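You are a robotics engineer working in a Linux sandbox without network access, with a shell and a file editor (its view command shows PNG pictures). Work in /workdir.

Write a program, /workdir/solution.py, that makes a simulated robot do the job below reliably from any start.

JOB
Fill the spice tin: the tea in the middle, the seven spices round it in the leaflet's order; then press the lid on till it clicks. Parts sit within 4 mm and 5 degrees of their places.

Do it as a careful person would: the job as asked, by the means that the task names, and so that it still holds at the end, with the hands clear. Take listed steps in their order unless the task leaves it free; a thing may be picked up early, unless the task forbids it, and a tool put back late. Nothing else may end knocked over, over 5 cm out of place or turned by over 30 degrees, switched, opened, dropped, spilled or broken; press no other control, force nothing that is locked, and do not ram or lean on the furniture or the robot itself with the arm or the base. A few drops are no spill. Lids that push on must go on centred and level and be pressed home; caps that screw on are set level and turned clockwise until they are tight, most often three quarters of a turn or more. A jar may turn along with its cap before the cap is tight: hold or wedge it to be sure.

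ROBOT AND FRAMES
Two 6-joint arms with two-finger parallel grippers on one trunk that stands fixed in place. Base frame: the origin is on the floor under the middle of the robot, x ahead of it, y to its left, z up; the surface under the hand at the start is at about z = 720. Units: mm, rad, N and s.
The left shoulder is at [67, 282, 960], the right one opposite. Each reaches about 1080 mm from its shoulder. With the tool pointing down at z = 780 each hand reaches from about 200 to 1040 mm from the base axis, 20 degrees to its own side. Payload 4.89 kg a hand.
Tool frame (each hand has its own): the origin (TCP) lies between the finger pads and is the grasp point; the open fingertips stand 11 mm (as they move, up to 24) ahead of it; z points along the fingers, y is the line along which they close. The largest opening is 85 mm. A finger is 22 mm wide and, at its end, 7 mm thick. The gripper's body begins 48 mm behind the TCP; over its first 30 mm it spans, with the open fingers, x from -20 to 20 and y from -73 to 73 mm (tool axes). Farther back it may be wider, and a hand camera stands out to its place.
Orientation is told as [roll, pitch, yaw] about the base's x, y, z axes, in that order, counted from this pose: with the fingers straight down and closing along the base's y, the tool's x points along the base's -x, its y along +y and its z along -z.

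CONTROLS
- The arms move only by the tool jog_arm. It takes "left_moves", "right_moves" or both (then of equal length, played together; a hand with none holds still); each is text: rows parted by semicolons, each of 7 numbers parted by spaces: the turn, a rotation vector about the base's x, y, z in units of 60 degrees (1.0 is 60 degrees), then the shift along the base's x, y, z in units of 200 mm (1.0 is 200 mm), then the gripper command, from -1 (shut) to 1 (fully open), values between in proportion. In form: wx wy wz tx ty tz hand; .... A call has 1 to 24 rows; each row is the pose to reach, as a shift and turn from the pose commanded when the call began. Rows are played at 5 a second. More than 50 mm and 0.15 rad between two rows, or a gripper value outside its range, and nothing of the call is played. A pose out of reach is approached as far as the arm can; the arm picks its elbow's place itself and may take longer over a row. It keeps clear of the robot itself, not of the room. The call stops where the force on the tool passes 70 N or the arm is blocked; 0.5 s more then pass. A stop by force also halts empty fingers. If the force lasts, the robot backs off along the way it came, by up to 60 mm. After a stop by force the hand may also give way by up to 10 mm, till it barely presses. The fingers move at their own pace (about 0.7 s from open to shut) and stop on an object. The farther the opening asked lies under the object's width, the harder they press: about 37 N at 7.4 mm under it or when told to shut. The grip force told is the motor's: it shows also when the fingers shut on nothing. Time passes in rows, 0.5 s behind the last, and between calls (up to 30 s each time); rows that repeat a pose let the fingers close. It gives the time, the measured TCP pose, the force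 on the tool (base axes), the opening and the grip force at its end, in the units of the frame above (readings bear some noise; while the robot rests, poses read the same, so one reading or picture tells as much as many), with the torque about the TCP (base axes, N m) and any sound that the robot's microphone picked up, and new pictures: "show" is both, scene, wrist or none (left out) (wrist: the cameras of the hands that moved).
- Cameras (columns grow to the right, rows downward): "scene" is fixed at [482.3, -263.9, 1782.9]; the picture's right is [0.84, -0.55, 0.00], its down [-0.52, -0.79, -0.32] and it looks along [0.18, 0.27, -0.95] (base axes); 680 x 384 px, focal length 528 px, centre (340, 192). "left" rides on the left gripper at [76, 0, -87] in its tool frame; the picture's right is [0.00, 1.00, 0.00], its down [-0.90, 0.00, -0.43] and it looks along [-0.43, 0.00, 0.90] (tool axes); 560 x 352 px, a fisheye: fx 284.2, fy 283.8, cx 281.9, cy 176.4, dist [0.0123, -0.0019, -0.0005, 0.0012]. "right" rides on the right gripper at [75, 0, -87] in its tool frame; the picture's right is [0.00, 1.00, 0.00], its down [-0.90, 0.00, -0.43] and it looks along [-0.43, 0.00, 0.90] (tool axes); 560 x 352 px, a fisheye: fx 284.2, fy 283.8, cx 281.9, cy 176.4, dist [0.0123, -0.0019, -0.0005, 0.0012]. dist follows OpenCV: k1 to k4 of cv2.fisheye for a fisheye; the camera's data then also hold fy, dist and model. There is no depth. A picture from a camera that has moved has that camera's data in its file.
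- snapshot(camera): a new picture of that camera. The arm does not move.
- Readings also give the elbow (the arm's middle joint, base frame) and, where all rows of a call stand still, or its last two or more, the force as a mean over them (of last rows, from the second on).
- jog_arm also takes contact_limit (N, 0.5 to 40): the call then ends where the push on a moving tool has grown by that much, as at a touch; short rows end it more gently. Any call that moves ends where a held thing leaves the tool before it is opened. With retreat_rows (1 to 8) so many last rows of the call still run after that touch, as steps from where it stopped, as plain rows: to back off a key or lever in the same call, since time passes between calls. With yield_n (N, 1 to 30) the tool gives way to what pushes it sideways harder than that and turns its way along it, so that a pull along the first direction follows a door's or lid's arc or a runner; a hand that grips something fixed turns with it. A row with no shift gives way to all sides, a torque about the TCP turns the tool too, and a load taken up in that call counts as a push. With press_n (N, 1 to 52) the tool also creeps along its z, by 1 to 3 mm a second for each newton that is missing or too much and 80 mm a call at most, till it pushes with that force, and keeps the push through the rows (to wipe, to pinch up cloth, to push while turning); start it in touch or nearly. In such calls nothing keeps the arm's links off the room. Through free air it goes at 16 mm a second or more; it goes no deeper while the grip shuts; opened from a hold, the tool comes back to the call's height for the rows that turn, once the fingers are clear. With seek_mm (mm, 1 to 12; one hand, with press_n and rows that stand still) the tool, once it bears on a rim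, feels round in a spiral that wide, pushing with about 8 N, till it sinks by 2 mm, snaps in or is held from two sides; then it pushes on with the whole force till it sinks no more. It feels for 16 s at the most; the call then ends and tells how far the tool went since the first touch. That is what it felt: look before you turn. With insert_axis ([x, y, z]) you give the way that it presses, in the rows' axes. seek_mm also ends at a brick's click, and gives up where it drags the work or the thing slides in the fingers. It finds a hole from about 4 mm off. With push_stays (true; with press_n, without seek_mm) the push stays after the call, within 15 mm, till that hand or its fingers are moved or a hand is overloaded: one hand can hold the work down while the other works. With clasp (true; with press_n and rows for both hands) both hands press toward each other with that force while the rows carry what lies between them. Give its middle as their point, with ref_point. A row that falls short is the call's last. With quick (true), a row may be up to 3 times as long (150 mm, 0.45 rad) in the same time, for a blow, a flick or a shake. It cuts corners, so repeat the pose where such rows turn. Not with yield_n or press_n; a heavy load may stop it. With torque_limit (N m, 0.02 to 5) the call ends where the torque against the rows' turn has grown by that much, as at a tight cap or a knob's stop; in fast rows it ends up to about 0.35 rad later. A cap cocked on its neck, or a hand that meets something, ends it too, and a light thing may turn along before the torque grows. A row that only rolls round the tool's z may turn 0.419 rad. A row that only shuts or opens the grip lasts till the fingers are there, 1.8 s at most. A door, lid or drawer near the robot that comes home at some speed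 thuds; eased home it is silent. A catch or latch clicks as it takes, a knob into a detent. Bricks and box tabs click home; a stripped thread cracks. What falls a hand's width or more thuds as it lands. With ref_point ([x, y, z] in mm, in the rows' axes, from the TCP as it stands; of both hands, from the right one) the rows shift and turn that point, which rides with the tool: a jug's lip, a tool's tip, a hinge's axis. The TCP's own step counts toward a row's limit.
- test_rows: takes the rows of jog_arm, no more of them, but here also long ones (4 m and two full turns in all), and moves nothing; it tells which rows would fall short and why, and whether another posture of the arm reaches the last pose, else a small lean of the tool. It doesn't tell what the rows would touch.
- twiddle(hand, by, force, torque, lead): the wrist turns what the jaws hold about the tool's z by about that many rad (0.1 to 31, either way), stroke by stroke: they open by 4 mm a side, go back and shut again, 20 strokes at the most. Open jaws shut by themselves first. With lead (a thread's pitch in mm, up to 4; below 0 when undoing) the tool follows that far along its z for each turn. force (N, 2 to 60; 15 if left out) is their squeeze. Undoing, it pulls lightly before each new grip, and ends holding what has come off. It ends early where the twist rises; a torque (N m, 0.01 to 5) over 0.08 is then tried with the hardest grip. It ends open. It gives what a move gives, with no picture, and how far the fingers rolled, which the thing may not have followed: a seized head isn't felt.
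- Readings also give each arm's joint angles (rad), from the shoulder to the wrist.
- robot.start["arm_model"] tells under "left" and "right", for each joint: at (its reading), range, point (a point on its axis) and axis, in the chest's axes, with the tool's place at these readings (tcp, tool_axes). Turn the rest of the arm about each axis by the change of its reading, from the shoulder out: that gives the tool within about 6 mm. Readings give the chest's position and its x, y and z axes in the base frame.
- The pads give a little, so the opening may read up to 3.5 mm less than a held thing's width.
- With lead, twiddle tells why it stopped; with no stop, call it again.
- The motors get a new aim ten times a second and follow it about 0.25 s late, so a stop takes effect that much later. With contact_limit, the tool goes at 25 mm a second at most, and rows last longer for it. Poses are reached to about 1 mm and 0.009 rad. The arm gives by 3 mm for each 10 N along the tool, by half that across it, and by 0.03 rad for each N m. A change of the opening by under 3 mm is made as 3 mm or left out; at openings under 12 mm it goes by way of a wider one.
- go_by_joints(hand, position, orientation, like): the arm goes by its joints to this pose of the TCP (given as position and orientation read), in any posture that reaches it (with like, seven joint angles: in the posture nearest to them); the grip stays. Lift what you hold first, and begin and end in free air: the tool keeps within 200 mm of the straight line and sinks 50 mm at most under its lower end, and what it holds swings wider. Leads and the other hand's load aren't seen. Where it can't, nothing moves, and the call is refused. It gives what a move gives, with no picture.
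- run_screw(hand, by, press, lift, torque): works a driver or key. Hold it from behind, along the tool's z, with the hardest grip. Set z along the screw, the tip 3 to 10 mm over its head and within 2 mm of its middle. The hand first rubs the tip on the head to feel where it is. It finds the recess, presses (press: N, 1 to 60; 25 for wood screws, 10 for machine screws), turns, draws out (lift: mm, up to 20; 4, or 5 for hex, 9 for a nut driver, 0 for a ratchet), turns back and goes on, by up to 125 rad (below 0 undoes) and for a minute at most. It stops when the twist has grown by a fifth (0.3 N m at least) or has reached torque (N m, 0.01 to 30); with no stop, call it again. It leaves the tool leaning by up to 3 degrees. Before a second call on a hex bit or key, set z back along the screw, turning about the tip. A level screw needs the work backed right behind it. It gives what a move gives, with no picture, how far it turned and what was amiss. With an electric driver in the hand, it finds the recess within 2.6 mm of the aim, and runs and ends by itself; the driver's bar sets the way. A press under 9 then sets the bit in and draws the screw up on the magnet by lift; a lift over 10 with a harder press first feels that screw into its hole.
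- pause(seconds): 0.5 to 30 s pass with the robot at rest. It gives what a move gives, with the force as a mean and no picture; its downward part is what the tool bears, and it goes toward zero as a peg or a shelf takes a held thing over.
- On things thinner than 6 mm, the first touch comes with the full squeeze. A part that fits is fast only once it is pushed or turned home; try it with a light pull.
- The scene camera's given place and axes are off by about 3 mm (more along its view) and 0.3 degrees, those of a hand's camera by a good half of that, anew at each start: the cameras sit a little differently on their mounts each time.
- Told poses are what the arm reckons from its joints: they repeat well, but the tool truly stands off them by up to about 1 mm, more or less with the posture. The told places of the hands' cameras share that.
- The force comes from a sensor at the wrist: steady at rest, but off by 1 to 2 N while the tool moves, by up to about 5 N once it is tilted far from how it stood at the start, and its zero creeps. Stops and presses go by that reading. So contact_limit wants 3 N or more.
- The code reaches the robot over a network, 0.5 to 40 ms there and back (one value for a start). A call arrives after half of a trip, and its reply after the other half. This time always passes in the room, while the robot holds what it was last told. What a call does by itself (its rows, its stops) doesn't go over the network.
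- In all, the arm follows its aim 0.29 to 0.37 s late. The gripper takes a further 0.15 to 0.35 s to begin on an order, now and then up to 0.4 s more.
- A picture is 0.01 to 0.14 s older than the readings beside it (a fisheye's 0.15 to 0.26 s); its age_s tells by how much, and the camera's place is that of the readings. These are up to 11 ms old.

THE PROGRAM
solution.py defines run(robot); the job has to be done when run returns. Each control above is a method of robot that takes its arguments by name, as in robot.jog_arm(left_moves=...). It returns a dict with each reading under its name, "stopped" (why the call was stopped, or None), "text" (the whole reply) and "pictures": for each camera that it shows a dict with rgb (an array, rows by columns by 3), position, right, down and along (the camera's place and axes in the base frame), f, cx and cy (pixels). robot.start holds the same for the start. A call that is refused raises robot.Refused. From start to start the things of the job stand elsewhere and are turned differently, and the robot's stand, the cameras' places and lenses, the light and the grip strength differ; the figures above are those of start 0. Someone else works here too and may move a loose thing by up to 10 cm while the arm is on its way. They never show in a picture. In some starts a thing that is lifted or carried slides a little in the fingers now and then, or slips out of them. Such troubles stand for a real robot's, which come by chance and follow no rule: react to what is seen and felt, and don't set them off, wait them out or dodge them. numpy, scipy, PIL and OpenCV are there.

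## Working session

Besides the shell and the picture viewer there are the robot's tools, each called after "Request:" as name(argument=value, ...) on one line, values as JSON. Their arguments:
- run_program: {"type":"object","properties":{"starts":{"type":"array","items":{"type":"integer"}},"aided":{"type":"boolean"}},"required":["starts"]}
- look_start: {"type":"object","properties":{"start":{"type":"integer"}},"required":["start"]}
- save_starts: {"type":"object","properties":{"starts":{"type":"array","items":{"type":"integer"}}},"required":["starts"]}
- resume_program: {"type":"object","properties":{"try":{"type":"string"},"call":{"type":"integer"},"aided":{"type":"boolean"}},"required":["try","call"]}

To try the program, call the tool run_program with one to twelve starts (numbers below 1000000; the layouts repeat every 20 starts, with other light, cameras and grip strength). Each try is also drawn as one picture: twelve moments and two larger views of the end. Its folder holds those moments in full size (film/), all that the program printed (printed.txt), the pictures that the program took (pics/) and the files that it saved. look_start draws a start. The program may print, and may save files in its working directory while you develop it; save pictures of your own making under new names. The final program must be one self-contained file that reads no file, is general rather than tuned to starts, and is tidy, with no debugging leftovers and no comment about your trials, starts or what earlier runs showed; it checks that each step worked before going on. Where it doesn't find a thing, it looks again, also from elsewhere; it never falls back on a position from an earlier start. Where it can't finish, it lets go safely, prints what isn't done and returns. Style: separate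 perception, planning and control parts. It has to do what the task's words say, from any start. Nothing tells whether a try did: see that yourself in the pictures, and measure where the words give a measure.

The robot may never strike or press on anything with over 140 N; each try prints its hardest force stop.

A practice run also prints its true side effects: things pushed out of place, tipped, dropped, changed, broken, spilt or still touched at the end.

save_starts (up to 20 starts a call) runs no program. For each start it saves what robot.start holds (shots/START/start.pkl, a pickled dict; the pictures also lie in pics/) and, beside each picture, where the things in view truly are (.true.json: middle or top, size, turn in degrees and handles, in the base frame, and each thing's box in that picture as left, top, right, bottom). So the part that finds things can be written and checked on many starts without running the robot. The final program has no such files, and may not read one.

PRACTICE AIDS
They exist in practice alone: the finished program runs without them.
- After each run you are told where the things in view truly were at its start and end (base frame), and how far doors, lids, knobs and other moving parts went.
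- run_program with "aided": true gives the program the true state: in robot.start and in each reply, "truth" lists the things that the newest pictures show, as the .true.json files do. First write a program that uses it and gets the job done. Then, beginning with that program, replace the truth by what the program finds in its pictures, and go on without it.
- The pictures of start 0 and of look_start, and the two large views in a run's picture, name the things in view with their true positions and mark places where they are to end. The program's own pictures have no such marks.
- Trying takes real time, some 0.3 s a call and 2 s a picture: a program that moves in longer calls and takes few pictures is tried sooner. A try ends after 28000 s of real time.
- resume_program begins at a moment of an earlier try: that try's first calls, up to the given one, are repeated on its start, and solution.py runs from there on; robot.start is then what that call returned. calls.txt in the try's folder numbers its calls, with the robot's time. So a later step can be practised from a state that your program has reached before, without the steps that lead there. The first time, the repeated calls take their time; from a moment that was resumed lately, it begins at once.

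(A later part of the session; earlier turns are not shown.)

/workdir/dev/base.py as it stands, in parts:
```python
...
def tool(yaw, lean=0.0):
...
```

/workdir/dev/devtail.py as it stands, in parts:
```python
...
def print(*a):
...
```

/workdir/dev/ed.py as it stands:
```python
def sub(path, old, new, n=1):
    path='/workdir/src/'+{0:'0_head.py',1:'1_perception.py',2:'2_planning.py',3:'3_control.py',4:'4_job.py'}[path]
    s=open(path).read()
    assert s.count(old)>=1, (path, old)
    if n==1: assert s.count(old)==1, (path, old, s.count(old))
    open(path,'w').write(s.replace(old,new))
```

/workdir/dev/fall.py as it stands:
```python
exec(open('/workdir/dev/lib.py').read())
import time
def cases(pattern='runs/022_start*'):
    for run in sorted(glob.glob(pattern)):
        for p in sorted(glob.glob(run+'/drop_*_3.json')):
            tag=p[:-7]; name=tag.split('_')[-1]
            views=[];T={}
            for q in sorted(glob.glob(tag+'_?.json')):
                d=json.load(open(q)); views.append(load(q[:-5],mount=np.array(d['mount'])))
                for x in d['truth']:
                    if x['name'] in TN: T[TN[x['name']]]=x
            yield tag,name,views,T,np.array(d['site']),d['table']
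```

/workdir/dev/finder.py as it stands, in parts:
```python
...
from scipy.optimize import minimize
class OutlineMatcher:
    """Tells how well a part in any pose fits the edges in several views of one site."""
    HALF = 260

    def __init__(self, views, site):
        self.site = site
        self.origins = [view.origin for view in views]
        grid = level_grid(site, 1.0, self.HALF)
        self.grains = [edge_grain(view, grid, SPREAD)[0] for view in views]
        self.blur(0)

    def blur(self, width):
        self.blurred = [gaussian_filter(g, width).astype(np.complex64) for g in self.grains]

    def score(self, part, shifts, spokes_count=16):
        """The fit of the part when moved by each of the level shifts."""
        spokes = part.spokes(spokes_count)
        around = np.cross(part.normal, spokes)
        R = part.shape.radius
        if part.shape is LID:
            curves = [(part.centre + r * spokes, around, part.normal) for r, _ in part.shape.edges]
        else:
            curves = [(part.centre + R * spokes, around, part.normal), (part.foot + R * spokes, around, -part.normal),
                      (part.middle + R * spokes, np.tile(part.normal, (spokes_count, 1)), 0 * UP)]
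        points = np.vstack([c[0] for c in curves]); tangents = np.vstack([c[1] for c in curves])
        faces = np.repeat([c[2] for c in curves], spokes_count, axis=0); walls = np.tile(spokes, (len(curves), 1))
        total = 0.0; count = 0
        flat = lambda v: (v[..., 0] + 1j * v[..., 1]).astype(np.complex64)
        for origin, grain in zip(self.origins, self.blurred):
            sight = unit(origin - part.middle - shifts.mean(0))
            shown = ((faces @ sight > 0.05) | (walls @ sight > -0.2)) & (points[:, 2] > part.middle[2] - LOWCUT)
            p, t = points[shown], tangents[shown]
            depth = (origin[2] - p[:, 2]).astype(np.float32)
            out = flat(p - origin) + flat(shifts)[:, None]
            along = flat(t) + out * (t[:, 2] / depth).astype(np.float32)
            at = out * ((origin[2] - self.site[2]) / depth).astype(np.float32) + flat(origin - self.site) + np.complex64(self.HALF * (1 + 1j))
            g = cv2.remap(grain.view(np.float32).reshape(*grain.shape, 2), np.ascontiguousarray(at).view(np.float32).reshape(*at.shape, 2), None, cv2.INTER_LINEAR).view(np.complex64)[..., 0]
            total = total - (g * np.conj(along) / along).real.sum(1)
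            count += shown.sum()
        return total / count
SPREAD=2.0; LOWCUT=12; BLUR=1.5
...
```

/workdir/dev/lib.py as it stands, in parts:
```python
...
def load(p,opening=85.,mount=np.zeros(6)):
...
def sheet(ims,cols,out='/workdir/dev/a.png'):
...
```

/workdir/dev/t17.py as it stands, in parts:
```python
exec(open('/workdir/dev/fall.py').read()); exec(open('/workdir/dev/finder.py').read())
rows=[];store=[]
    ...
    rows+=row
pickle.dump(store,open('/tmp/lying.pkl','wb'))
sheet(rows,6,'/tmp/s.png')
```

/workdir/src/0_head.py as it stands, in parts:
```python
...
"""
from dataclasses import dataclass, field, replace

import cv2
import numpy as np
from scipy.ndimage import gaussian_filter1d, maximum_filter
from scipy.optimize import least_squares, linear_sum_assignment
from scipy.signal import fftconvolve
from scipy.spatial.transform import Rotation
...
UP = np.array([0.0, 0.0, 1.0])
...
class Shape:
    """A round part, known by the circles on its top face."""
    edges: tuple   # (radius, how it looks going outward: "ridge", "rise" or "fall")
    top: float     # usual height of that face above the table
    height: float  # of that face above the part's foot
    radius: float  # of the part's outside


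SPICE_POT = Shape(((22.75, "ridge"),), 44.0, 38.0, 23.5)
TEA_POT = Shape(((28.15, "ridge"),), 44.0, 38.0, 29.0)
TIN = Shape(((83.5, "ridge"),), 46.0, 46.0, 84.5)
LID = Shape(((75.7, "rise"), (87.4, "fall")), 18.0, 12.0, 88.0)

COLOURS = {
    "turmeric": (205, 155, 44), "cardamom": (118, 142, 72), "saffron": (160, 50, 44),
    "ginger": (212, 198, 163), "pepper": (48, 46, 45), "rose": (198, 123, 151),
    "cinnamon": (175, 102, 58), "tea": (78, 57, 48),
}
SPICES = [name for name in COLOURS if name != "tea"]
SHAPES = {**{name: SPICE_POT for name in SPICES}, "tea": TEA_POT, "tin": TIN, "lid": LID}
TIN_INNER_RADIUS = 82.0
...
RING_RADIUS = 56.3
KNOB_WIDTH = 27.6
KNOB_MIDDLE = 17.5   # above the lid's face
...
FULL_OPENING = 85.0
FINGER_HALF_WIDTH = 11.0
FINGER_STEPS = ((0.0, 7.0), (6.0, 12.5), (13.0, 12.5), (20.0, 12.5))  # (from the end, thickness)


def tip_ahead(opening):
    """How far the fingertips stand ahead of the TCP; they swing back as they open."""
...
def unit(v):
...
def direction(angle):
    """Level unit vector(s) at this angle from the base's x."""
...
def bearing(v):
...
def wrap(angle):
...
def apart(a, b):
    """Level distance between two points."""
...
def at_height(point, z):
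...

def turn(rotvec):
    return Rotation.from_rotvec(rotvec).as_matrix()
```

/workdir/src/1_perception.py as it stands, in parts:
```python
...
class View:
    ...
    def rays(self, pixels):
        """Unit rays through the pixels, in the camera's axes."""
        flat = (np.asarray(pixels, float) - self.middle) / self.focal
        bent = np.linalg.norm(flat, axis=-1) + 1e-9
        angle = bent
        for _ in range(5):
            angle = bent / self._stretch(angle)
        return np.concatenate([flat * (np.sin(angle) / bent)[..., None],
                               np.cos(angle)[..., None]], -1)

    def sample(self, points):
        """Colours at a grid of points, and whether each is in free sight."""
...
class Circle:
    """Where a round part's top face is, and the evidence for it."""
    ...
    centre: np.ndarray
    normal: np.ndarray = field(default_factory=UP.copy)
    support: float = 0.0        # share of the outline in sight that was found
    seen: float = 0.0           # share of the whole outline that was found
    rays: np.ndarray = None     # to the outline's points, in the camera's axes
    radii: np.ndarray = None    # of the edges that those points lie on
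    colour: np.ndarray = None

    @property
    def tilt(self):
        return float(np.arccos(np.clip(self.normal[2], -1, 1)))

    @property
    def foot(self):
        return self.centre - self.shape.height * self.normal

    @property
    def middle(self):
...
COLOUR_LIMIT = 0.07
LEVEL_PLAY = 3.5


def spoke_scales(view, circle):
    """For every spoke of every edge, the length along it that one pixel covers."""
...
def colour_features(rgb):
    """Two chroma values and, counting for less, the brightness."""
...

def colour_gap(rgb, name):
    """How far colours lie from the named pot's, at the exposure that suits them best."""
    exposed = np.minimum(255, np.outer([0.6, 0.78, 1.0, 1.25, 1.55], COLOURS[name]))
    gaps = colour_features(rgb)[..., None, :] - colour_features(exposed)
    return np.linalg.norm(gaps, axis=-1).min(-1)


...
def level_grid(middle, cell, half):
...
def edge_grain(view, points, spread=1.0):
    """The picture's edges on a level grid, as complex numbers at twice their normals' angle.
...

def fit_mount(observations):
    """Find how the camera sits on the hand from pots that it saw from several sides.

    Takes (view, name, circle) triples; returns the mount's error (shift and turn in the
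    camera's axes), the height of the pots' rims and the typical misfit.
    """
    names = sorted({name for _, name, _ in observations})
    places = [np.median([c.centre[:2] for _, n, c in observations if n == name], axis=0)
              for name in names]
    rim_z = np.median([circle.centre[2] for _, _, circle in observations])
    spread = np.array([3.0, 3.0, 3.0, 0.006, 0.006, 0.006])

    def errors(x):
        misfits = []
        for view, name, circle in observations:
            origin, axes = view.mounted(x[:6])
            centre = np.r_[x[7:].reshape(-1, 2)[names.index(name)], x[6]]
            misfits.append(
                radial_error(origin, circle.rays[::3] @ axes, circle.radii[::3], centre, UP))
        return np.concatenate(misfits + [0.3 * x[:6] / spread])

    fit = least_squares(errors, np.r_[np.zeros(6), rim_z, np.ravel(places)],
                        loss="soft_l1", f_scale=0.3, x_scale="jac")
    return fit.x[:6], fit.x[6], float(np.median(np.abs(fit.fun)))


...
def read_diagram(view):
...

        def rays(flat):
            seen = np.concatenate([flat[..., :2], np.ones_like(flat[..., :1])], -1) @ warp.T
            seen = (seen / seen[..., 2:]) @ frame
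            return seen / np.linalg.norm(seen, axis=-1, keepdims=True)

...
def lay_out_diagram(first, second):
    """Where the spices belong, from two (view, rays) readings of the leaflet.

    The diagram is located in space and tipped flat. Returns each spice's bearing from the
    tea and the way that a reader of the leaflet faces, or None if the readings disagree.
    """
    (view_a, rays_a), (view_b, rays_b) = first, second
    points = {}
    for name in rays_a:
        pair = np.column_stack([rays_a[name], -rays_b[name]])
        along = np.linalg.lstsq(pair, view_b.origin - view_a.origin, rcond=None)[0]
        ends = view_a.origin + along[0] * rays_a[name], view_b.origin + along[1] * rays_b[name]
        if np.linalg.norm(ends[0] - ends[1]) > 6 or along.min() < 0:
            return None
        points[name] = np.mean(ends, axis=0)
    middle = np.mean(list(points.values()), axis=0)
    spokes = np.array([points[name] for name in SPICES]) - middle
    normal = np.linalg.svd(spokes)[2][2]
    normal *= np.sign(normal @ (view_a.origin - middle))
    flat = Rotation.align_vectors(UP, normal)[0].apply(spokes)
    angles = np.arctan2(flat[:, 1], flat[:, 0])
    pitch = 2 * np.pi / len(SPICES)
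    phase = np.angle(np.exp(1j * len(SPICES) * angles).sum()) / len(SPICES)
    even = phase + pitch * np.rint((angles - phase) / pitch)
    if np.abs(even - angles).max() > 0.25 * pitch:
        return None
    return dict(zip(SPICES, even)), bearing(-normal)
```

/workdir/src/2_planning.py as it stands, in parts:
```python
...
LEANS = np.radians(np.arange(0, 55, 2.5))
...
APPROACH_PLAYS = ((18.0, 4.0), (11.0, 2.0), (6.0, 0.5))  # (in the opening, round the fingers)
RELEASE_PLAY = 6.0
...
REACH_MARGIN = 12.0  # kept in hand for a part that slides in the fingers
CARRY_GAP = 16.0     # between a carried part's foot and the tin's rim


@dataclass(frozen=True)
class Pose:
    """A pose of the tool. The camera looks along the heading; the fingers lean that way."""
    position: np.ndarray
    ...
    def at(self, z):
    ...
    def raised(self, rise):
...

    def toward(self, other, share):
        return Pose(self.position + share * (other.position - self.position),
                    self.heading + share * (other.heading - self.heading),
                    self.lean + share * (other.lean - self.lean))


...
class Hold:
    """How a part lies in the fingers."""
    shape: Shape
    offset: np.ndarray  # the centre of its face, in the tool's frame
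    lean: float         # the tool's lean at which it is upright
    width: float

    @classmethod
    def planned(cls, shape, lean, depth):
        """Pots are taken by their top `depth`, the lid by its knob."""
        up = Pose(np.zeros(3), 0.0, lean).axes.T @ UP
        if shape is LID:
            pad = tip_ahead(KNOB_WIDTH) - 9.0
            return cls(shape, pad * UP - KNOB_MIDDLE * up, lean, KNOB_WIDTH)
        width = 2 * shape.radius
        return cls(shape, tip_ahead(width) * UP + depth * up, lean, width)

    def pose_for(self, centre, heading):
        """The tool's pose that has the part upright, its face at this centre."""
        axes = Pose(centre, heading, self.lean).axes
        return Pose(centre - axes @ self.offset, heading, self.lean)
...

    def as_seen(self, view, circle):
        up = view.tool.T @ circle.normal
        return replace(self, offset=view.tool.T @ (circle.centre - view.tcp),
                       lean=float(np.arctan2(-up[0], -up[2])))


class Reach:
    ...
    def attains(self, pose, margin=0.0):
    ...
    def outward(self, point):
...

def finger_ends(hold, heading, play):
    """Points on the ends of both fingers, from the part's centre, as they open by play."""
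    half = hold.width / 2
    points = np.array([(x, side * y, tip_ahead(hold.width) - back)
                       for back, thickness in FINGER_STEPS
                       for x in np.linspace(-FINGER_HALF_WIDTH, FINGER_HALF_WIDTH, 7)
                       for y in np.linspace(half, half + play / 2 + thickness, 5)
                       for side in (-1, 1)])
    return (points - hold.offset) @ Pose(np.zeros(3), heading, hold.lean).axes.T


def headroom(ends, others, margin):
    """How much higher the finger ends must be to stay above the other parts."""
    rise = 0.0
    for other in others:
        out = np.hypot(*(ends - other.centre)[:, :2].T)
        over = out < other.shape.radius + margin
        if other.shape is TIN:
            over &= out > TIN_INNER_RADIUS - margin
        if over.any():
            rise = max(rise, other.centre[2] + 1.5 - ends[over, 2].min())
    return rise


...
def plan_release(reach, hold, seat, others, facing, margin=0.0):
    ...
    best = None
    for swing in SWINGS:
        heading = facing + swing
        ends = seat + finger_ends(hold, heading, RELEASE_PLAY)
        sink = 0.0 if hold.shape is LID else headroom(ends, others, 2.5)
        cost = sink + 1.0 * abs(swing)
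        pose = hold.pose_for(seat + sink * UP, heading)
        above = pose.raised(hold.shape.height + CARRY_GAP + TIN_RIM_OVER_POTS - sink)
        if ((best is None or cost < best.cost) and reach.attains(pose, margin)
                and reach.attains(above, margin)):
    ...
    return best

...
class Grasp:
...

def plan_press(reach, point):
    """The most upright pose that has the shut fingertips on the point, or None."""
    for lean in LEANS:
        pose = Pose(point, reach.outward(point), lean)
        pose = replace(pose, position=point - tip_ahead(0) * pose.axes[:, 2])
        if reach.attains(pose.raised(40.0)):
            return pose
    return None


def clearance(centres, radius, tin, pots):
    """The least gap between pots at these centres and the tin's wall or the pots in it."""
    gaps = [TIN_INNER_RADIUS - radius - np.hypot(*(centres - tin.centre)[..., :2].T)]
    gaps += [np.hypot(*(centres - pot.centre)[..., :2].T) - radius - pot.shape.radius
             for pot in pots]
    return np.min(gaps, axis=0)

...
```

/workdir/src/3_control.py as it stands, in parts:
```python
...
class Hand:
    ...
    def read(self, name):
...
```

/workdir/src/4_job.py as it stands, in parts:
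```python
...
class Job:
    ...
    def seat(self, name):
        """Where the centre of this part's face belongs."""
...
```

```bash
cd /workdir; export OMP_NUM_THREADS=1 OPENBLAS_NUM_THREADS=1; ls /tmp/lying.pkl; cat > dev/t18.py <<'E'
exec(open('/workdir/dev/fall.py').read())
store={t:(c,n) for t,c,n in pickle.load(open('/tmp/lying.pkl','rb'))}
def gap(rgb,name):
    exposed=np.minimum(255,np.outer([0.15,0.22,0.32,0.45,0.6,0.78,1.0,1.25],COLOURS[name]))
    return np.linalg.norm(colour_features(rgb)[...,None,:]-colour_features(exposed),axis=-1).min(-1)
rows=[]
for tag,name,views,T,site,table in cases():
    if tag not in store: continue
    part=Circle(SHAPES[name],*store[tag])
    out=[]
    for end in (part,Circle(part.shape,part.foot,-part.normal)):
        o=[]
        for v in sorted(views,key=lambda v:-unit(v.origin-end.centre)@end.normal)[:3]:
            s=unit(v.origin-end.centre); f=s@end.normal
            side=unit(s-f*end.normal); oth=np.cross(side,end.normal)
            g=np.linspace(-28,28,84)
            im=v.sample(end.centre-g[:,None,None]*side+g[None,:,None]*oth)[0].astype(np.uint8).copy()
            if f<0.15: im[:]=0
            cv2.circle(im,(42,42),35,(255,0,255)); im=cv2.resize(im,None,fx=1.2,fy=1.2)[...,::-1].copy(); cv2.putText(im,f'{name[:3]} {f:.2f}',(2,97),0,.4,(0,255,0)); rows.append(im)
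sheet(rows,12,'/tmp/s.png')
E
python dev/t18.py
```

```text
/tmp/lying.pkl
```

View /tmp/s.png

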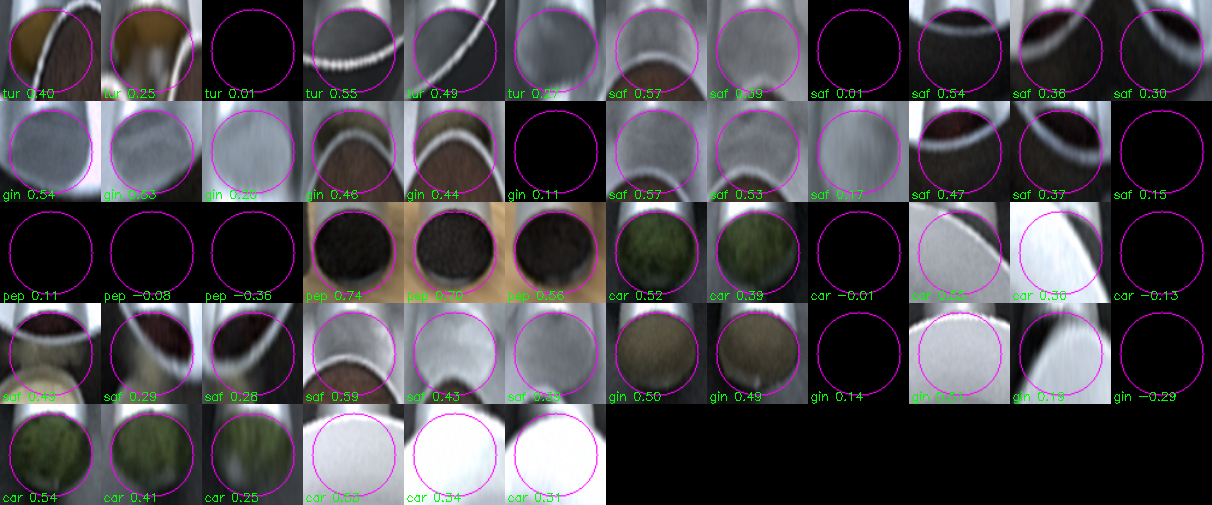

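```bash
cd /workdir; grep -h "DBG lid\|DBG lower lid\|heard" runs/02[01]_start*/dbg.txt | cut -c1-120 | head -70; cp -r src src_before_rescue
```

```text
[118] DBG lower lid sink 0.0 short 0.0 head 45 [0.1 0.2 0. ]
[119] DBG heard snap
[121] DBG lid [ 0.1 -0.1  0. ] 0.98 err[0.5,-0.1,0.7]
[133] DBG lid [ 0.77 -0.07  0.  ] 0.98 err[0.2,-0.0,0.7]
[125] DBG lower lid sink 0.0 short 0.5 head 45 [-0.  -0.   0.5]
[126] DBG heard snap
[128] DBG lid [0.29 0.41 0.  ] 0.98 err[-0.5,1.4,0.0]
[140] DBG lid [1.15 0.78 0.  ] 0.97 err[0.4,0.8,0.0]
[119] DBG lower lid sink 0.0 short -0.4 head 40 [ 0.2 -0.  -0.4]
[122] DBG lid [0.17 0.39 0.  ] 0.99 err[-0.5,0.1,-1.4]
[129] DBG heard snap
[133] DBG lid [0.28 0.29 0.  ] 0.98 err[-1.4,0.0,-0.4]
[122] DBG lower lid sink 0.0 short 0.1 head 46 [ 0.  -0.1  0.1]
[123] DBG heard snap
[125] DBG lid [-0.16  0.41  0.  ] 0.98 err[0.3,0.9,-0.6]
[137] DBG lid [0.17 0.36 0.  ] 0.97 err[0.6,0.9,-0.6]
[119] DBG lower lid sink 0.0 short 0.2 head 45 [0.4 0.1 0.2]
[120] DBG heard snap
[122] DBG lid [0.29 0.02 0.  ] 0.97 err[0.6,0.4,0.4]
[133] DBG lid [0.38 0.43 0.  ] 0.98 err[0.7,0.8,0.4]
[121] DBG lower lid sink 0.0 short -0.0 head 45 [-0.   0.2 -0. ]
[122] DBG heard snap
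[124] DBG lid [-0.09  0.12  0.  ] 0.98 err[0.7,0.9,-0.8]
[134] DBG lid [0.42 0.46 0.  ] 0.98 err[1.2,1.2,-0.8]
[140] DBG lower lid sink 0.0 short -0.0 head 44 [-0.2  0.5 -0. ]
[141] DBG heard snap
[143] DBG lid [-0.14  0.72  0.  ] 0.98 err[1.4,-0.7,0.5]
[154] DBG lid [0.28 0.95 0.  ] 0.98 err[0.8,-1.4,0.5]
[129] DBG lower lid sink 0.0 short 0.4 head 50 [ 0.2 -0.1  0.4]
[130] DBG heard snap
[132] DBG lid [-0.08 -0.39  0.  ] 0.97 err[0.3,0.4,-1.3]
[143] DBG lid [0.41 0.29 0.  ] 0.96 err[0.8,1.1,-1.3]
[119] DBG lower lid sink 0.0 short 0.6 head 46 [-0.2  0.3  0.6]
[120] DBG heard snap
[122] DBG lid [-0.22  0.06  0.  ] 0.96 err[-0.5,0.7,-0.8]
[133] DBG lid [0.25 0.16 0.  ] 0.98 err[0.0,0.8,-0.8]
[128] DBG lower lid sink 0.0 short 0.1 head 45 [ 0.3 -0.2  0.1]
[129] DBG heard snap
[131] DBG lid [-0.35  0.18  0.  ] 0.98 err[-0.5,1.0,-1.0]
[142] DBG lid [0.08 0.15 0.  ] 0.98 err[-1.1,0.0,-1.0]
[118] DBG lower lid sink 0.0 short 0.7 head 46 [-0.2  0.5  0.7]
[121] DBG lid [-0.48  0.31  0.  ] 0.98 err[0.6,-0.3,-0.5]
[128] DBG heard snap
[132] DBG lid [-0.01  0.39  0.  ] 0.99 err[0.1,-0.2,0.5]
```

```bash
cd /workdir; export OMP_NUM_THREADS=1 OPENBLAS_NUM_THREADS=1; python - <<'E'
exec(open('/workdir/dev/ed.py').read())
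sub(0,'''from scipy.ndimage import gaussian_filter1d, maximum_filter
from scipy.optimize import least_squares, linear_sum_assignment
''','''from scipy.ndimage import gaussian_filter, gaussian_filter1d, maximum_filter
from scipy.optimize import least_squares, linear_sum_assignment, minimize
''')
sub(0,'''FINGER_HALF_WIDTH = 11.0
FINGER_STEPS = ((0.0, 7.0), (6.0, 12.5), (13.0, 12.5), (20.0, 12.5))  # (from the end, thickness)
''','''# Cross-sections of a finger and its linkage: (distance from its end, thickness, width).
FINGER_SECTIONS = ((0, 7.0, 22), (6, 12.5, 22), (13, 12.5, 22), (20, 12.5, 22), (31, 14.0, 28),
                   (42, 34.0, 38), (69, 50.0, 40))
''')
sub(0,'''    radius: float  # of the part's outside

''','''    radius: float  # of the part's outside

    def half_height(self, tilt):
        """How far the part reaches under its middle at this tilt."""
        return self.height / 2 * abs(np.cos(tilt)) + self.radius * abs(np.sin(tilt))

''')
sub(0,'''def turn(rotvec):''','''def flat(vectors):
    """The level part of vectors, as complex numbers."""
    return (vectors[..., 0] + 1j * vectors[..., 1]).astype(np.complex64)


def turn(rotvec):''')
# names that would shadow flat()
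sub(1,'''        flat = (np.asarray(pixels, float) - self.middle) / self.focal
        bent = np.linalg.norm(flat, axis=-1) + 1e-9''','''        scaled = (np.asarray(pixels, float) - self.middle) / self.focal
        bent = np.linalg.norm(scaled, axis=-1) + 1e-9''')
sub(1,'''np.concatenate([flat * (np.sin(angle) / bent)''','''np.concatenate([scaled * (np.sin(angle) / bent)''')
sub(1,'''        def rays(flat):
            seen = np.concatenate([flat[..., :2], np.ones_like(flat[..., :1])], -1) @ warp.T''','''        def rays(drawn):
            seen = np.concatenate([drawn[..., :2], np.ones_like(drawn[..., :1])], -1) @ warp.T''')
sub(1,'''    flat = Rotation.align_vectors(UP, normal)[0].apply(spokes)
    angles = np.arctan2(flat[:, 1], flat[:, 0])''','''    angles = np.angle(flat(Rotation.align_vectors(UP, normal)[0].apply(spokes)))''')
sub(1,'''    @property
    def tilt(self):''','''    @classmethod
    def round_middle(cls, shape, middle, normal):
        return cls(shape, middle + shape.height / 2 * normal, normal)

    @property
    def tilt(self):''')
sub(1,'''def colour_gap(rgb, name):
    """How far colours lie from the named pot's, at the exposure that suits them best."""
    exposed = np.minimum(255, np.outer([0.6, 0.78, 1.0, 1.25, 1.55], COLOURS[name]))
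    gaps = colour_features(rgb)[..., None, :] - colour_features(exposed)
    return np.linalg.norm(gaps, axis=-1).min(-1)
''','''def shade_gap(rgb, colour, exposures):
    """How far colours lie from the given one, at the exposure that suits them best."""
    exposed = np.minimum(255, np.outer(exposures, colour))
    gaps = colour_features(rgb)[..., None, :] - colour_features(exposed)
    return np.linalg.norm(gaps, axis=-1).min(-1)


def colour_gap(rgb, name):
    return shade_gap(rgb, COLOURS[name], [0.6, 0.78, 1.0, 1.25, 1.55])
''')
sub(1,'''def fit_mount(observations):''','''class OutlineMatcher:
    """Tells how well a part, in any pose, fits the edges in several views of one site."""
    HALF = 260

    def __init__(self, views, site, blur, count):
        self.site, self.count = site, count
        grid = level_grid(site, 1.0, self.HALF)
        grains = [gaussian_filter(edge_grain(view, grid, 2.0)[0], blur) for view in views]
        self.maps = [(view.origin, np.float32(np.dstack([grain.real, grain.imag])))
                     for view, grain in zip(views, grains)]

    def outline(self, part):
        """Points where edges may show, their tangents, and the normals of face and wall."""
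        spokes = part.spokes(self.count)
        axis, around = np.tile(part.normal, (self.count, 1)), np.cross(part.normal, spokes)
        rim = part.shape.radius * spokes
        if part.shape is LID:
            curves = [(part.centre + radius * spokes, around, axis, spokes)
                      for radius, _ in part.shape.edges]
        else:
            curves = [(part.centre + rim, around, axis, spokes),
                      (part.foot + rim, around, -axis, spokes),
                      (part.middle + rim, axis, 0 * axis, spokes)]
        return np.concatenate(curves, axis=1)

    def scores(self, part, shifts=np.zeros((1, 3))):
        """The fit of the part when moved by each of the level shifts."""
        points, tangents, faces, walls = self.outline(part)
        high = points[:, 2] > part.middle[2] - (np.inf if part.shape is LID else 12.0)
        fits = []
        for origin, grain in self.maps:
            sight = unit(origin - part.middle)
            shown = high & ((faces @ sight > 0.05) | (walls @ sight > -0.2))
            depth = np.float32(origin[2] - points[shown, 2])
            slant = (flat(points[shown] - origin) + flat(shifts)[:, None]) / depth
            along = flat(tangents[shown]) + slant * np.float32(tangents[shown, 2])
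            cells = (slant * np.float32(origin[2] - self.site[2])
                     + flat(origin - self.site + self.HALF))
            edges = cv2.remap(grain, np.dstack([cells.real, cells.imag]), None, cv2.INTER_LINEAR)
            fits.append(-(flat(edges) * np.conj(along) / along).real)
        return np.hstack(fits).mean(1)

    def refine(self, part):
        """The best pose near the part's, and its fit."""
        sideways = part.spokes(4)[:2] / part.shape.radius

        def moved(x):
            return Circle.round_middle(part.shape, part.middle + x[:3],
                                       unit(part.normal + x[3:] @ sideways))

        steps = np.vstack([np.zeros(5), 3 * np.eye(5)]) - 0.5
        fit = minimize(lambda x: -self.scores(moved(x))[0], np.zeros(5), method="Nelder-Mead",
                       options={"initial_simplex": steps, "xatol": 0.2, "fatol": 0.002})
        return -fit.fun, moved(fit.x)


def resting_poses(shape, site):
    """The part at every tilt and height at which it may have come to rest over the site."""
    step = np.radians(8.0 if shape is LID else 22.5)
    for tilt in step * np.arange(5):
        count = max(1, round(2.2 * np.pi * np.sin(tilt) / step))
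        for azimuth in np.linspace(0, 2 * np.pi, count, endpoint=False):
            normal = np.sin(tilt) * direction(azimuth) + np.cos(tilt) * UP
            for support in (3.0, 12.0, 22.0, 32.0, 43.0):
                yield Circle.round_middle(
                    shape, site + (support + shape.half_height(tilt)) * UP, normal)


def mouth_evidence(views, pot, name):
    """Above zero if the pot's face shows its contents, below zero if it shows bare steel."""
    evidence = 0.0
    spokes = pot.spokes(48)
    for view in views:
        sight = unit(view.origin - pot.centre)
        squareness = sight @ pot.normal
        near_side = spokes[np.argsort(spokes @ sight)[-9:]]
        radii = pot.shape.radius * np.linspace(0.55, 0.85, 4)[:, None, None]
        colours, free = view.sample(pot.centre + radii * near_side)
        if squareness > 0.2 and free.all():
            gaps = (shade_gap(colours, STEEL, np.geomspace(0.4, 1.7, 6))
                    - shade_gap(colours, COLOURS[name], np.geomspace(0.15, 1.5, 9)))
            evidence += squareness * np.median(gaps)
    return evidence


def find_fallen(views, name, site, others):
    """The pose of a part that lies anyhow near a site on the table; None if none fits."""
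    shape, level = SHAPES[name], site + 35.0 * UP
    coarse = OutlineMatcher(views, level, blur=1.5, count=16)
    shifts = level_grid(np.zeros(3), 4.0, 35).reshape(-1, 3)
    pots = [other.middle for other in others if other.shape in (SPICE_POT, TEA_POT)]
    leads = []
    for part in resting_poses(shape, site):
        scores = coarse.scores(part, shifts)
        for middle in [] if shape is LID else pots:
            scores[np.linalg.norm(part.middle + shifts - middle, axis=1) < 30] = -1
        leads.append((scores.max(), replace(part, centre=part.centre + shifts[scores.argmax()])))
    leads.sort(key=lambda lead: -lead[0])
    fine = OutlineMatcher(views, level, blur=0.7, count=36)
    score, part = max((fine.refine(part) for _, part in leads[:8]), key=lambda fit: fit[0])
    print("DBG fallen", name, round(float(score), 2), part.middle.round(1), round(np.degrees(part.tilt)), round(np.degrees(bearing(part.normal))))
    if score < (LID_FIT_FLOOR if shape is LID else POT_FIT_FLOOR):
        return None
    if shape is LID:
        return part
    ends = part, Circle(shape, part.foot, -part.normal)
    print("DBG mouth", [round(float(mouth_evidence(views, end, name)), 3) for end in ends])
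    return max(ends, key=lambda end: mouth_evidence(views, end, name))


def fit_mount(observations):''')
sub(1,'''LEVEL_PLAY = 3.5
''','''LEVEL_PLAY = 3.5
POT_FIT_FLOOR = 0.6
LID_FIT_FLOOR = 1.0
''')
sub(0,'''SPICES = [name''','''STEEL = (150, 150, 150)
SPICES = [name''')
E
cat > dev/t16.py <<'E'
exec(open('/workdir/dev/fall.py').read())
for tag,name,views,T,site,table in cases():
    if name not in T: continue
    if sys.argv[1]=='lying' and (name=='lid' or T[name]['tilt']<10): continue
    if sys.argv[1]=='lid' and name!='lid': continue
    if sys.argv[1]=='up' and (name=='lid' or T[name]['tilt']>=10): continue
    standing=[Circle(SHAPES[n],np.array(x['centre'])+19*UP) for n,x in T.items() if n in COLOURS and n!=name]
    t=time.time(); c=find_fallen(views,name,at_height(site,table),standing)
    ref=lambda c: c.middle if name!='lid' else c.centre+6.5*c.normal
    print('==',tag[9:],T[name]['tilt'],'->',c and (round(np.degrees(c.tilt)),(ref(c)-T[name]['centre']).round(1)),round(time.time()-t,1))
E
python dev/t16.py lying
```

```text
DBG fallen turmeric 0.77 [719.9 -34.8 746.4] 91 -136
DBG mouth [-0.188, 0.018]
== start20/drop_turmeric 90 -> (89, array([-0.1,  0.2, -0.6])) 7.8
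DBG fallen saffron 0.74 [593.9 -57.3 746.5] 92 -10
DBG mouth [-0.172, -0.076]
== start22/drop_saffron 90 -> (88, array([-0.1, -0.3, -1.5])) 8.3
DBG fallen ginger 0.78 [657.1  -9.1 746.6] 92 102
DBG mouth [-0.037, 0.019]
== start23/drop_ginger 90 -> (88, array([ 0.1, -1.1, -1.4])) 7.8
DBG fallen saffron 0.82 [612.5 -24.  746.1] 88 154
DBG mouth [0.008, -0.195]
== start23/drop_saffron 90 -> (88, array([-0.5,  0. , -1.9])) 8.1
DBG fallen cinnamon 0.97 [607.8 -38.8 752. ] 15 -44
DBG mouth [0.47, 0.0]
== start24/drop_cinnamon 14 -> (15, array([-0.2,  0.2, -2. ])) 8.0
DBG fallen pepper 0.75 [533.8 111.2 747.7] 89 -98
DBG mouth [0.116, 0.0]
== start24/drop_pepper 90 -> (89, array([-2.2, -0.8, -2.3])) 8.1
DBG fallen cardamom 0.95 [805.1  62.6 742.4] 89 131
DBG mouth [0.037, -0.091]
== start27/drop_cardamom 90 -> (89, array([-0.9,  0.6, -1.6])) 6.0
DBG fallen ginger 0.9 [667.5  81.8 750.1] 28 -49
DBG mouth [0.109, 0.0]
== start29/drop_ginger 29 -> (28, array([ 0.5, -0.2,  1.1])) 8.2
DBG fallen saffron 0.84 [690.9  31.7 746.5] 89 121
DBG mouth [-0.006, -0.262]
== start29/drop_saffron 90 -> (89, array([-0.1,  0.7, -1.5])) 8.3
DBG fallen ginger 0.97 [748.4  83.9 742.1] 92 -33
DBG mouth [-0.005, 0.021]
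== start31/drop_ginger 90 -> (88, array([-0.6,  0.9, -1.9])) 5.8
DBG fallen cardamom 0.93 [675.5  84.4 743.4] 89 135
DBG mouth [0.04, -0.13]
== start33/drop_cardamom 90 -> (89, array([-1.5,  1.4, -0.6])) 6.5
```

```bash
cd /workdir; export OMP_NUM_THREADS=1 OPENBLAS_NUM_THREADS=1; cat > dev/t18.py <<'E'
exec(open('/workdir/dev/fall.py').read())
store={t:(c,n) for t,c,n in pickle.load(open('/tmp/lying.pkl','rb'))}
for tag,name,views,T,site,table in cases():
    if tag not in store: continue
    part=Circle(SHAPES[name],*store[tag])
    print(tag,[round(float(mouth_evidence(views,e,name)),3) for e in (part,Circle(part.shape,part.foot,-part.normal))])
E
python dev/t18.py
python - <<'E'
exec(open('/workdir/dev/ed.py').read())
sub(2,'''CARRY_GAP = 16.0     # between a carried part's foot and the tin's rim
''','''CARRY_GAP = 16.0     # between a carried part's foot and the tin's rim

RESCUE_LEANS = np.radians(np.arange(-30, 26, 5))
LANDING_LEANS = np.radians([-55.0, 30.0])
RESCUE_HEIGHT = 130.0  # of the TCP over the table
''')
sub(2,'''def finger_ends(hold, heading, play):
    """Points on the ends of both fingers, from the part's centre, as they open by play."""
    half = hold.width / 2
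    points = np.array([(x, side * y, tip_ahead(hold.width) - back)
                       for back, thickness in FINGER_STEPS
                       for x in np.linspace(-FINGER_HALF_WIDTH, FINGER_HALF_WIDTH, 7)
                       for y in np.linspace(half, half + play / 2 + thickness, 5)
                       for side in (-1, 1)])
    return (points - hold.offset) @ Pose(np.zeros(3), heading, hold.lean).axes.T


def headroom(ends, others, margin):
    """How much higher the finger ends must be to stay above the other parts."""
    rise = 0.0
    for other in others:
        out = np.hypot(*(ends - other.centre)[:, :2].T)
''','''@lru_cache(maxsize=None)
def finger_points(width, play):
    """Points on both fingers, in the tool's frame, as they open by `play` from this width."""
    return np.array([(x, side * y, tip_ahead(width) - back)
                     for back, thickness, breadth in FINGER_SECTIONS
                     for x in np.linspace(-breadth / 2, breadth / 2, 7)
                     for y in np.linspace(width / 2, (width + play) / 2 + thickness, 5)
                     for side in (-1, 1)])


def headroom(pose, width, play, others, margin):
    """How much higher the fingers must be to stay above the other parts."""
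    points = pose.position + finger_points(width, play) @ pose.axes.T
    rise = 0.0
    for other in others:
        out = np.abs(flat(points - other.centre))
''')
sub(2,"rise = max(rise, other.centre[2] + 1.5 - ends[over, 2].min())","rise = max(rise, other.centre[2] + 1.5 - points[over, 2].min())")
sub(2,'''        ends = seat + finger_ends(hold, heading, RELEASE_PLAY)
        sink = 0.0 if hold.shape is LID else headroom(ends, others, 2.5)
        cost = sink + 1.0 * abs(swing)
        pose = hold.pose_for(seat + sink * UP, heading)
''','''        pose = hold.pose_for(seat, heading)
        sink = 0.0 if hold.shape is LID else headroom(pose, hold.width, RELEASE_PLAY, others, 2.5)
        pose, cost = pose.raised(sink), sink + abs(swing)
''')
sub(2,'''            heading = facing + swing
            pose = hold.pose_for(part.centre, heading)
            ends = part.centre + finger_ends(hold, heading, play)
            if (reach.attains(pose) and reach.attains(pose.raised(65.0))
                    and (part.shape is LID or headroom(ends, others, margin) == 0)):
''','''            pose = hold.pose_for(part.centre, facing + swing)
            if (reach.attains(pose) and reach.attains(pose.raised(65.0))
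                    and headroom(pose, hold.width, play, others, margin) == 0):
''')
sub(2,'''def plan_press(reach, point):
    """The most upright pose that has the shut fingertips on the point, or None."""
    for lean in LEANS:
        pose = Pose(point, reach.outward(point), lean)
        pose = replace(pose, position=point - tip_ahead(0) * pose.axes[:, 2])
        if reach.attains(pose.raised(40.0)):
            return pose
    return None
''','''def askew_grasps(part, outward):
    """Ways to take a part however it lies: (cost, pose, width), the cheapest first.

    The cost is mostly the tilt that will be left once the wrist has turned as far as it may.
    """
    shape, grasps = part.shape, []
    for swing in np.radians(np.arange(-150, 151, 5)):
        heading = outward + swing
        skew = abs(part.normal @ direction(heading + np.pi / 2))
        tilt = np.arctan2(part.normal @ direction(heading), part.normal[2])
        for lean in RESCUE_LEANS:
            fingers = Pose(part.centre, heading, lean).axes[:, 2]
            across = fingers - part.normal * (fingers @ part.normal)
            cost = (abs(tilt + lean - np.clip(tilt + lean, *LANDING_LEANS)) + 2 * skew
                    + 0.1 * abs(lean) + 0.02 * abs(swing))
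            tips = []
            if shape is LID and skew < 0.06 and abs(tilt + lean) < 0.5:
                knob = part.centre + KNOB_MIDDLE * part.normal
                tips = [(cost, knob + 9.0 * fingers, KNOB_WIDTH)]
            elif shape is not LID and skew < 0.2:
                tips = [(cost + extra, part.middle + along * part.normal + past * across,
                         2 * shape.radius)
                        for along, past, extra in ((7, 8, 0.0), (0, 8, 0.1), (7, 4, 0.2),
                                                   (-7, 8, 0.2), (13, 6, 0.3), (-13, 6, 0.4))]
            elif shape is not LID and skew > 0.99:
                tips = [(np.pi + abs(lean) - skew, part.middle + 2.0 * fingers, shape.height)]
            grasps += [(price, Pose(tip - tip_ahead(width) * fingers, heading, lean), width)
                       for price, tip, width in tips]
    return sorted(grasps, key=lambda grasp: grasp[0])


def plan_landing(reach, part, grasp, spots, others, facing):
    """Where and how to set a part down to have it most nearly upright: (pose, tilt) or None."""
    axes = grasp.pose.axes
    middle, normal = axes.T @ (part.middle - grasp.pose.position), axes.T @ part.normal
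    ideal = np.clip(grasp.hold.lean, *LANDING_LEANS)
    for lean in ideal - np.sign(ideal) * np.arange(0.0, abs(ideal) + 1e-6, 0.1):
        for spot in spots:
            for swing in np.radians(sorted(np.arange(-170, 181, 10), key=abs)):
                heading = facing + swing
                if np.sin(lean) * np.cos(swing) < -0.2:  # the wrist would lean toward the leaflet
                    continue
                axes = Pose(spot, heading, lean).axes
                tilt = float(np.arccos(np.clip(axes[2] @ normal, -1, 1)))
                pose = Pose(spot + part.shape.half_height(tilt) * UP - axes @ middle, heading, lean)
                if (reach.attains(pose) and reach.attains(pose.at(spot[2] + RESCUE_HEIGHT))
                        and headroom(pose, grasp.hold.width, RELEASE_PLAY, others, 4.0) == 0):
                    return pose, tilt
    return None


def plan_rescue(reach, part, spots, others, facing, failed):
    """How to take a part that lies askew and stand it on a free spot: (grasp, pose) or None."""
    best, least, tried = None, np.inf, 0
    for cost, pose, width in askew_grasps(part, reach.outward(part.centre)):
        if cost >= least or tried > 30:
            break
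        if (not reach.attains(pose) or not reach.attains(pose.at(spots[0][2] + RESCUE_HEIGHT))
                or any(pose.resembles(other) for other in failed)):
            continue
        plays = [play for play, margin in APPROACH_PLAYS[:2]
                 if headroom(pose, width, play, others, margin) == 0]
        if not plays:
            continue
        tried += 1
        hold = Hold(part.shape, np.zeros(3), pose.lean, width)
        if width != part.shape.height:
            hold = hold.as_seen(pose.position, pose.axes, part)
        grasp = Grasp(hold, pose, width + plays[0])
        landing = plan_landing(reach, part, grasp, spots, others, facing)
        if landing:
            cost += abs(landing[0].lean - np.clip(hold.lean, *LANDING_LEANS))
            cost += 0.15 * (plays[0] < APPROACH_PLAYS[0][0])
            if cost < least:
                best, least = (grasp, landing[0]), cost
    return best


def plan_press(reach, points):
    """The most upright poses that put the fingertips on these points in turn, or None."""
    for lean in LEANS:
        first = Pose(points[0], reach.outward(points[0]), lean)
        poses = [replace(first, position=point - tip_ahead(0) * first.axes[:, 2])
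                 for point in points]
        if all(reach.attains(pose.raised(40.0)) for pose in poses):
            return poses
    return None


def plan_slide(pot, seat, tin, pots):
    """The way to its seat for a pot on the tin's floor; spices go round the free side."""
    if pot.shape is TEA_POT:
        return [pot.centre, seat]
    start = bearing(pot.centre - tin.centre)
    short = wrap(bearing(seat - tin.centre) - start)
    bearings = np.array([bearing(other.centre - tin.centre) for other in pots
                         if other.shape is SPICE_POT])

    def in_the_way(sweep):
        return ((np.sign(sweep) * (bearings - start)) % (2 * np.pi) < abs(sweep)).sum()

    sweep = min(short, short - 2 * np.pi * np.sign(short), key=in_the_way)
    angles = start + np.linspace(0, sweep, int(abs(sweep) / 0.25) + 2)[1:-1]
    return [pot.centre, *at_height(tin.centre, seat[2]) + RING_RADIUS * direction(angles), seat]
''')
sub(2,'''    def toward(self, other, share):''','''    def resembles(self, other):
        return (apart(self.position, other.position) < 25.0
                and abs(self.heading - other.heading) + abs(self.lean - other.lean) < 0.25)

    def toward(self, other, share):''')
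sub(2,'''    def as_seen(self, view, circle):
        up = view.tool.T @ circle.normal
        return replace(self, offset=view.tool.T @ (circle.centre - view.tcp),
''','''    def as_seen(self, tcp, tool, circle):
        up = tool.T @ circle.normal
        return replace(self, offset=tool.T @ (circle.centre - tcp),
''')
sub(2,'''    gaps = [TIN_INNER_RADIUS - radius - np.hypot(*(centres - tin.centre)[..., :2].T)]
    gaps += [np.hypot(*(centres - pot.centre)[..., :2].T) - radius - pot.shape.radius
             for pot in pots]
''','''    gaps = [TIN_INNER_RADIUS - radius - np.abs(flat(centres - tin.centre))]
    gaps += [np.abs(flat(centres - pot.centre)) - radius - pot.shape.radius for pot in pots]
''')
sub(0,'''from dataclasses import dataclass, field, replace
''','''from dataclasses import dataclass, field, replace
from functools import lru_cache
''')
E
```

```text
runs/022_start20/drop_turmeric [0.017, -0.188]
runs/022_start22/drop_saffron [-0.172, -0.075]
runs/022_start23/drop_ginger [-0.037, 0.019]
runs/022_start23/drop_saffron [-0.196, 0.009]
runs/022_start24/drop_pepper [0.0, 0.116]
runs/022_start27/drop_cardamom [0.037, -0.091]
runs/022_start29/drop_saffron [-0.004, -0.264]
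runs/022_start31/drop_ginger [0.021, -0.005]
runs/022_start33/drop_cardamom [0.04, -0.13]
```

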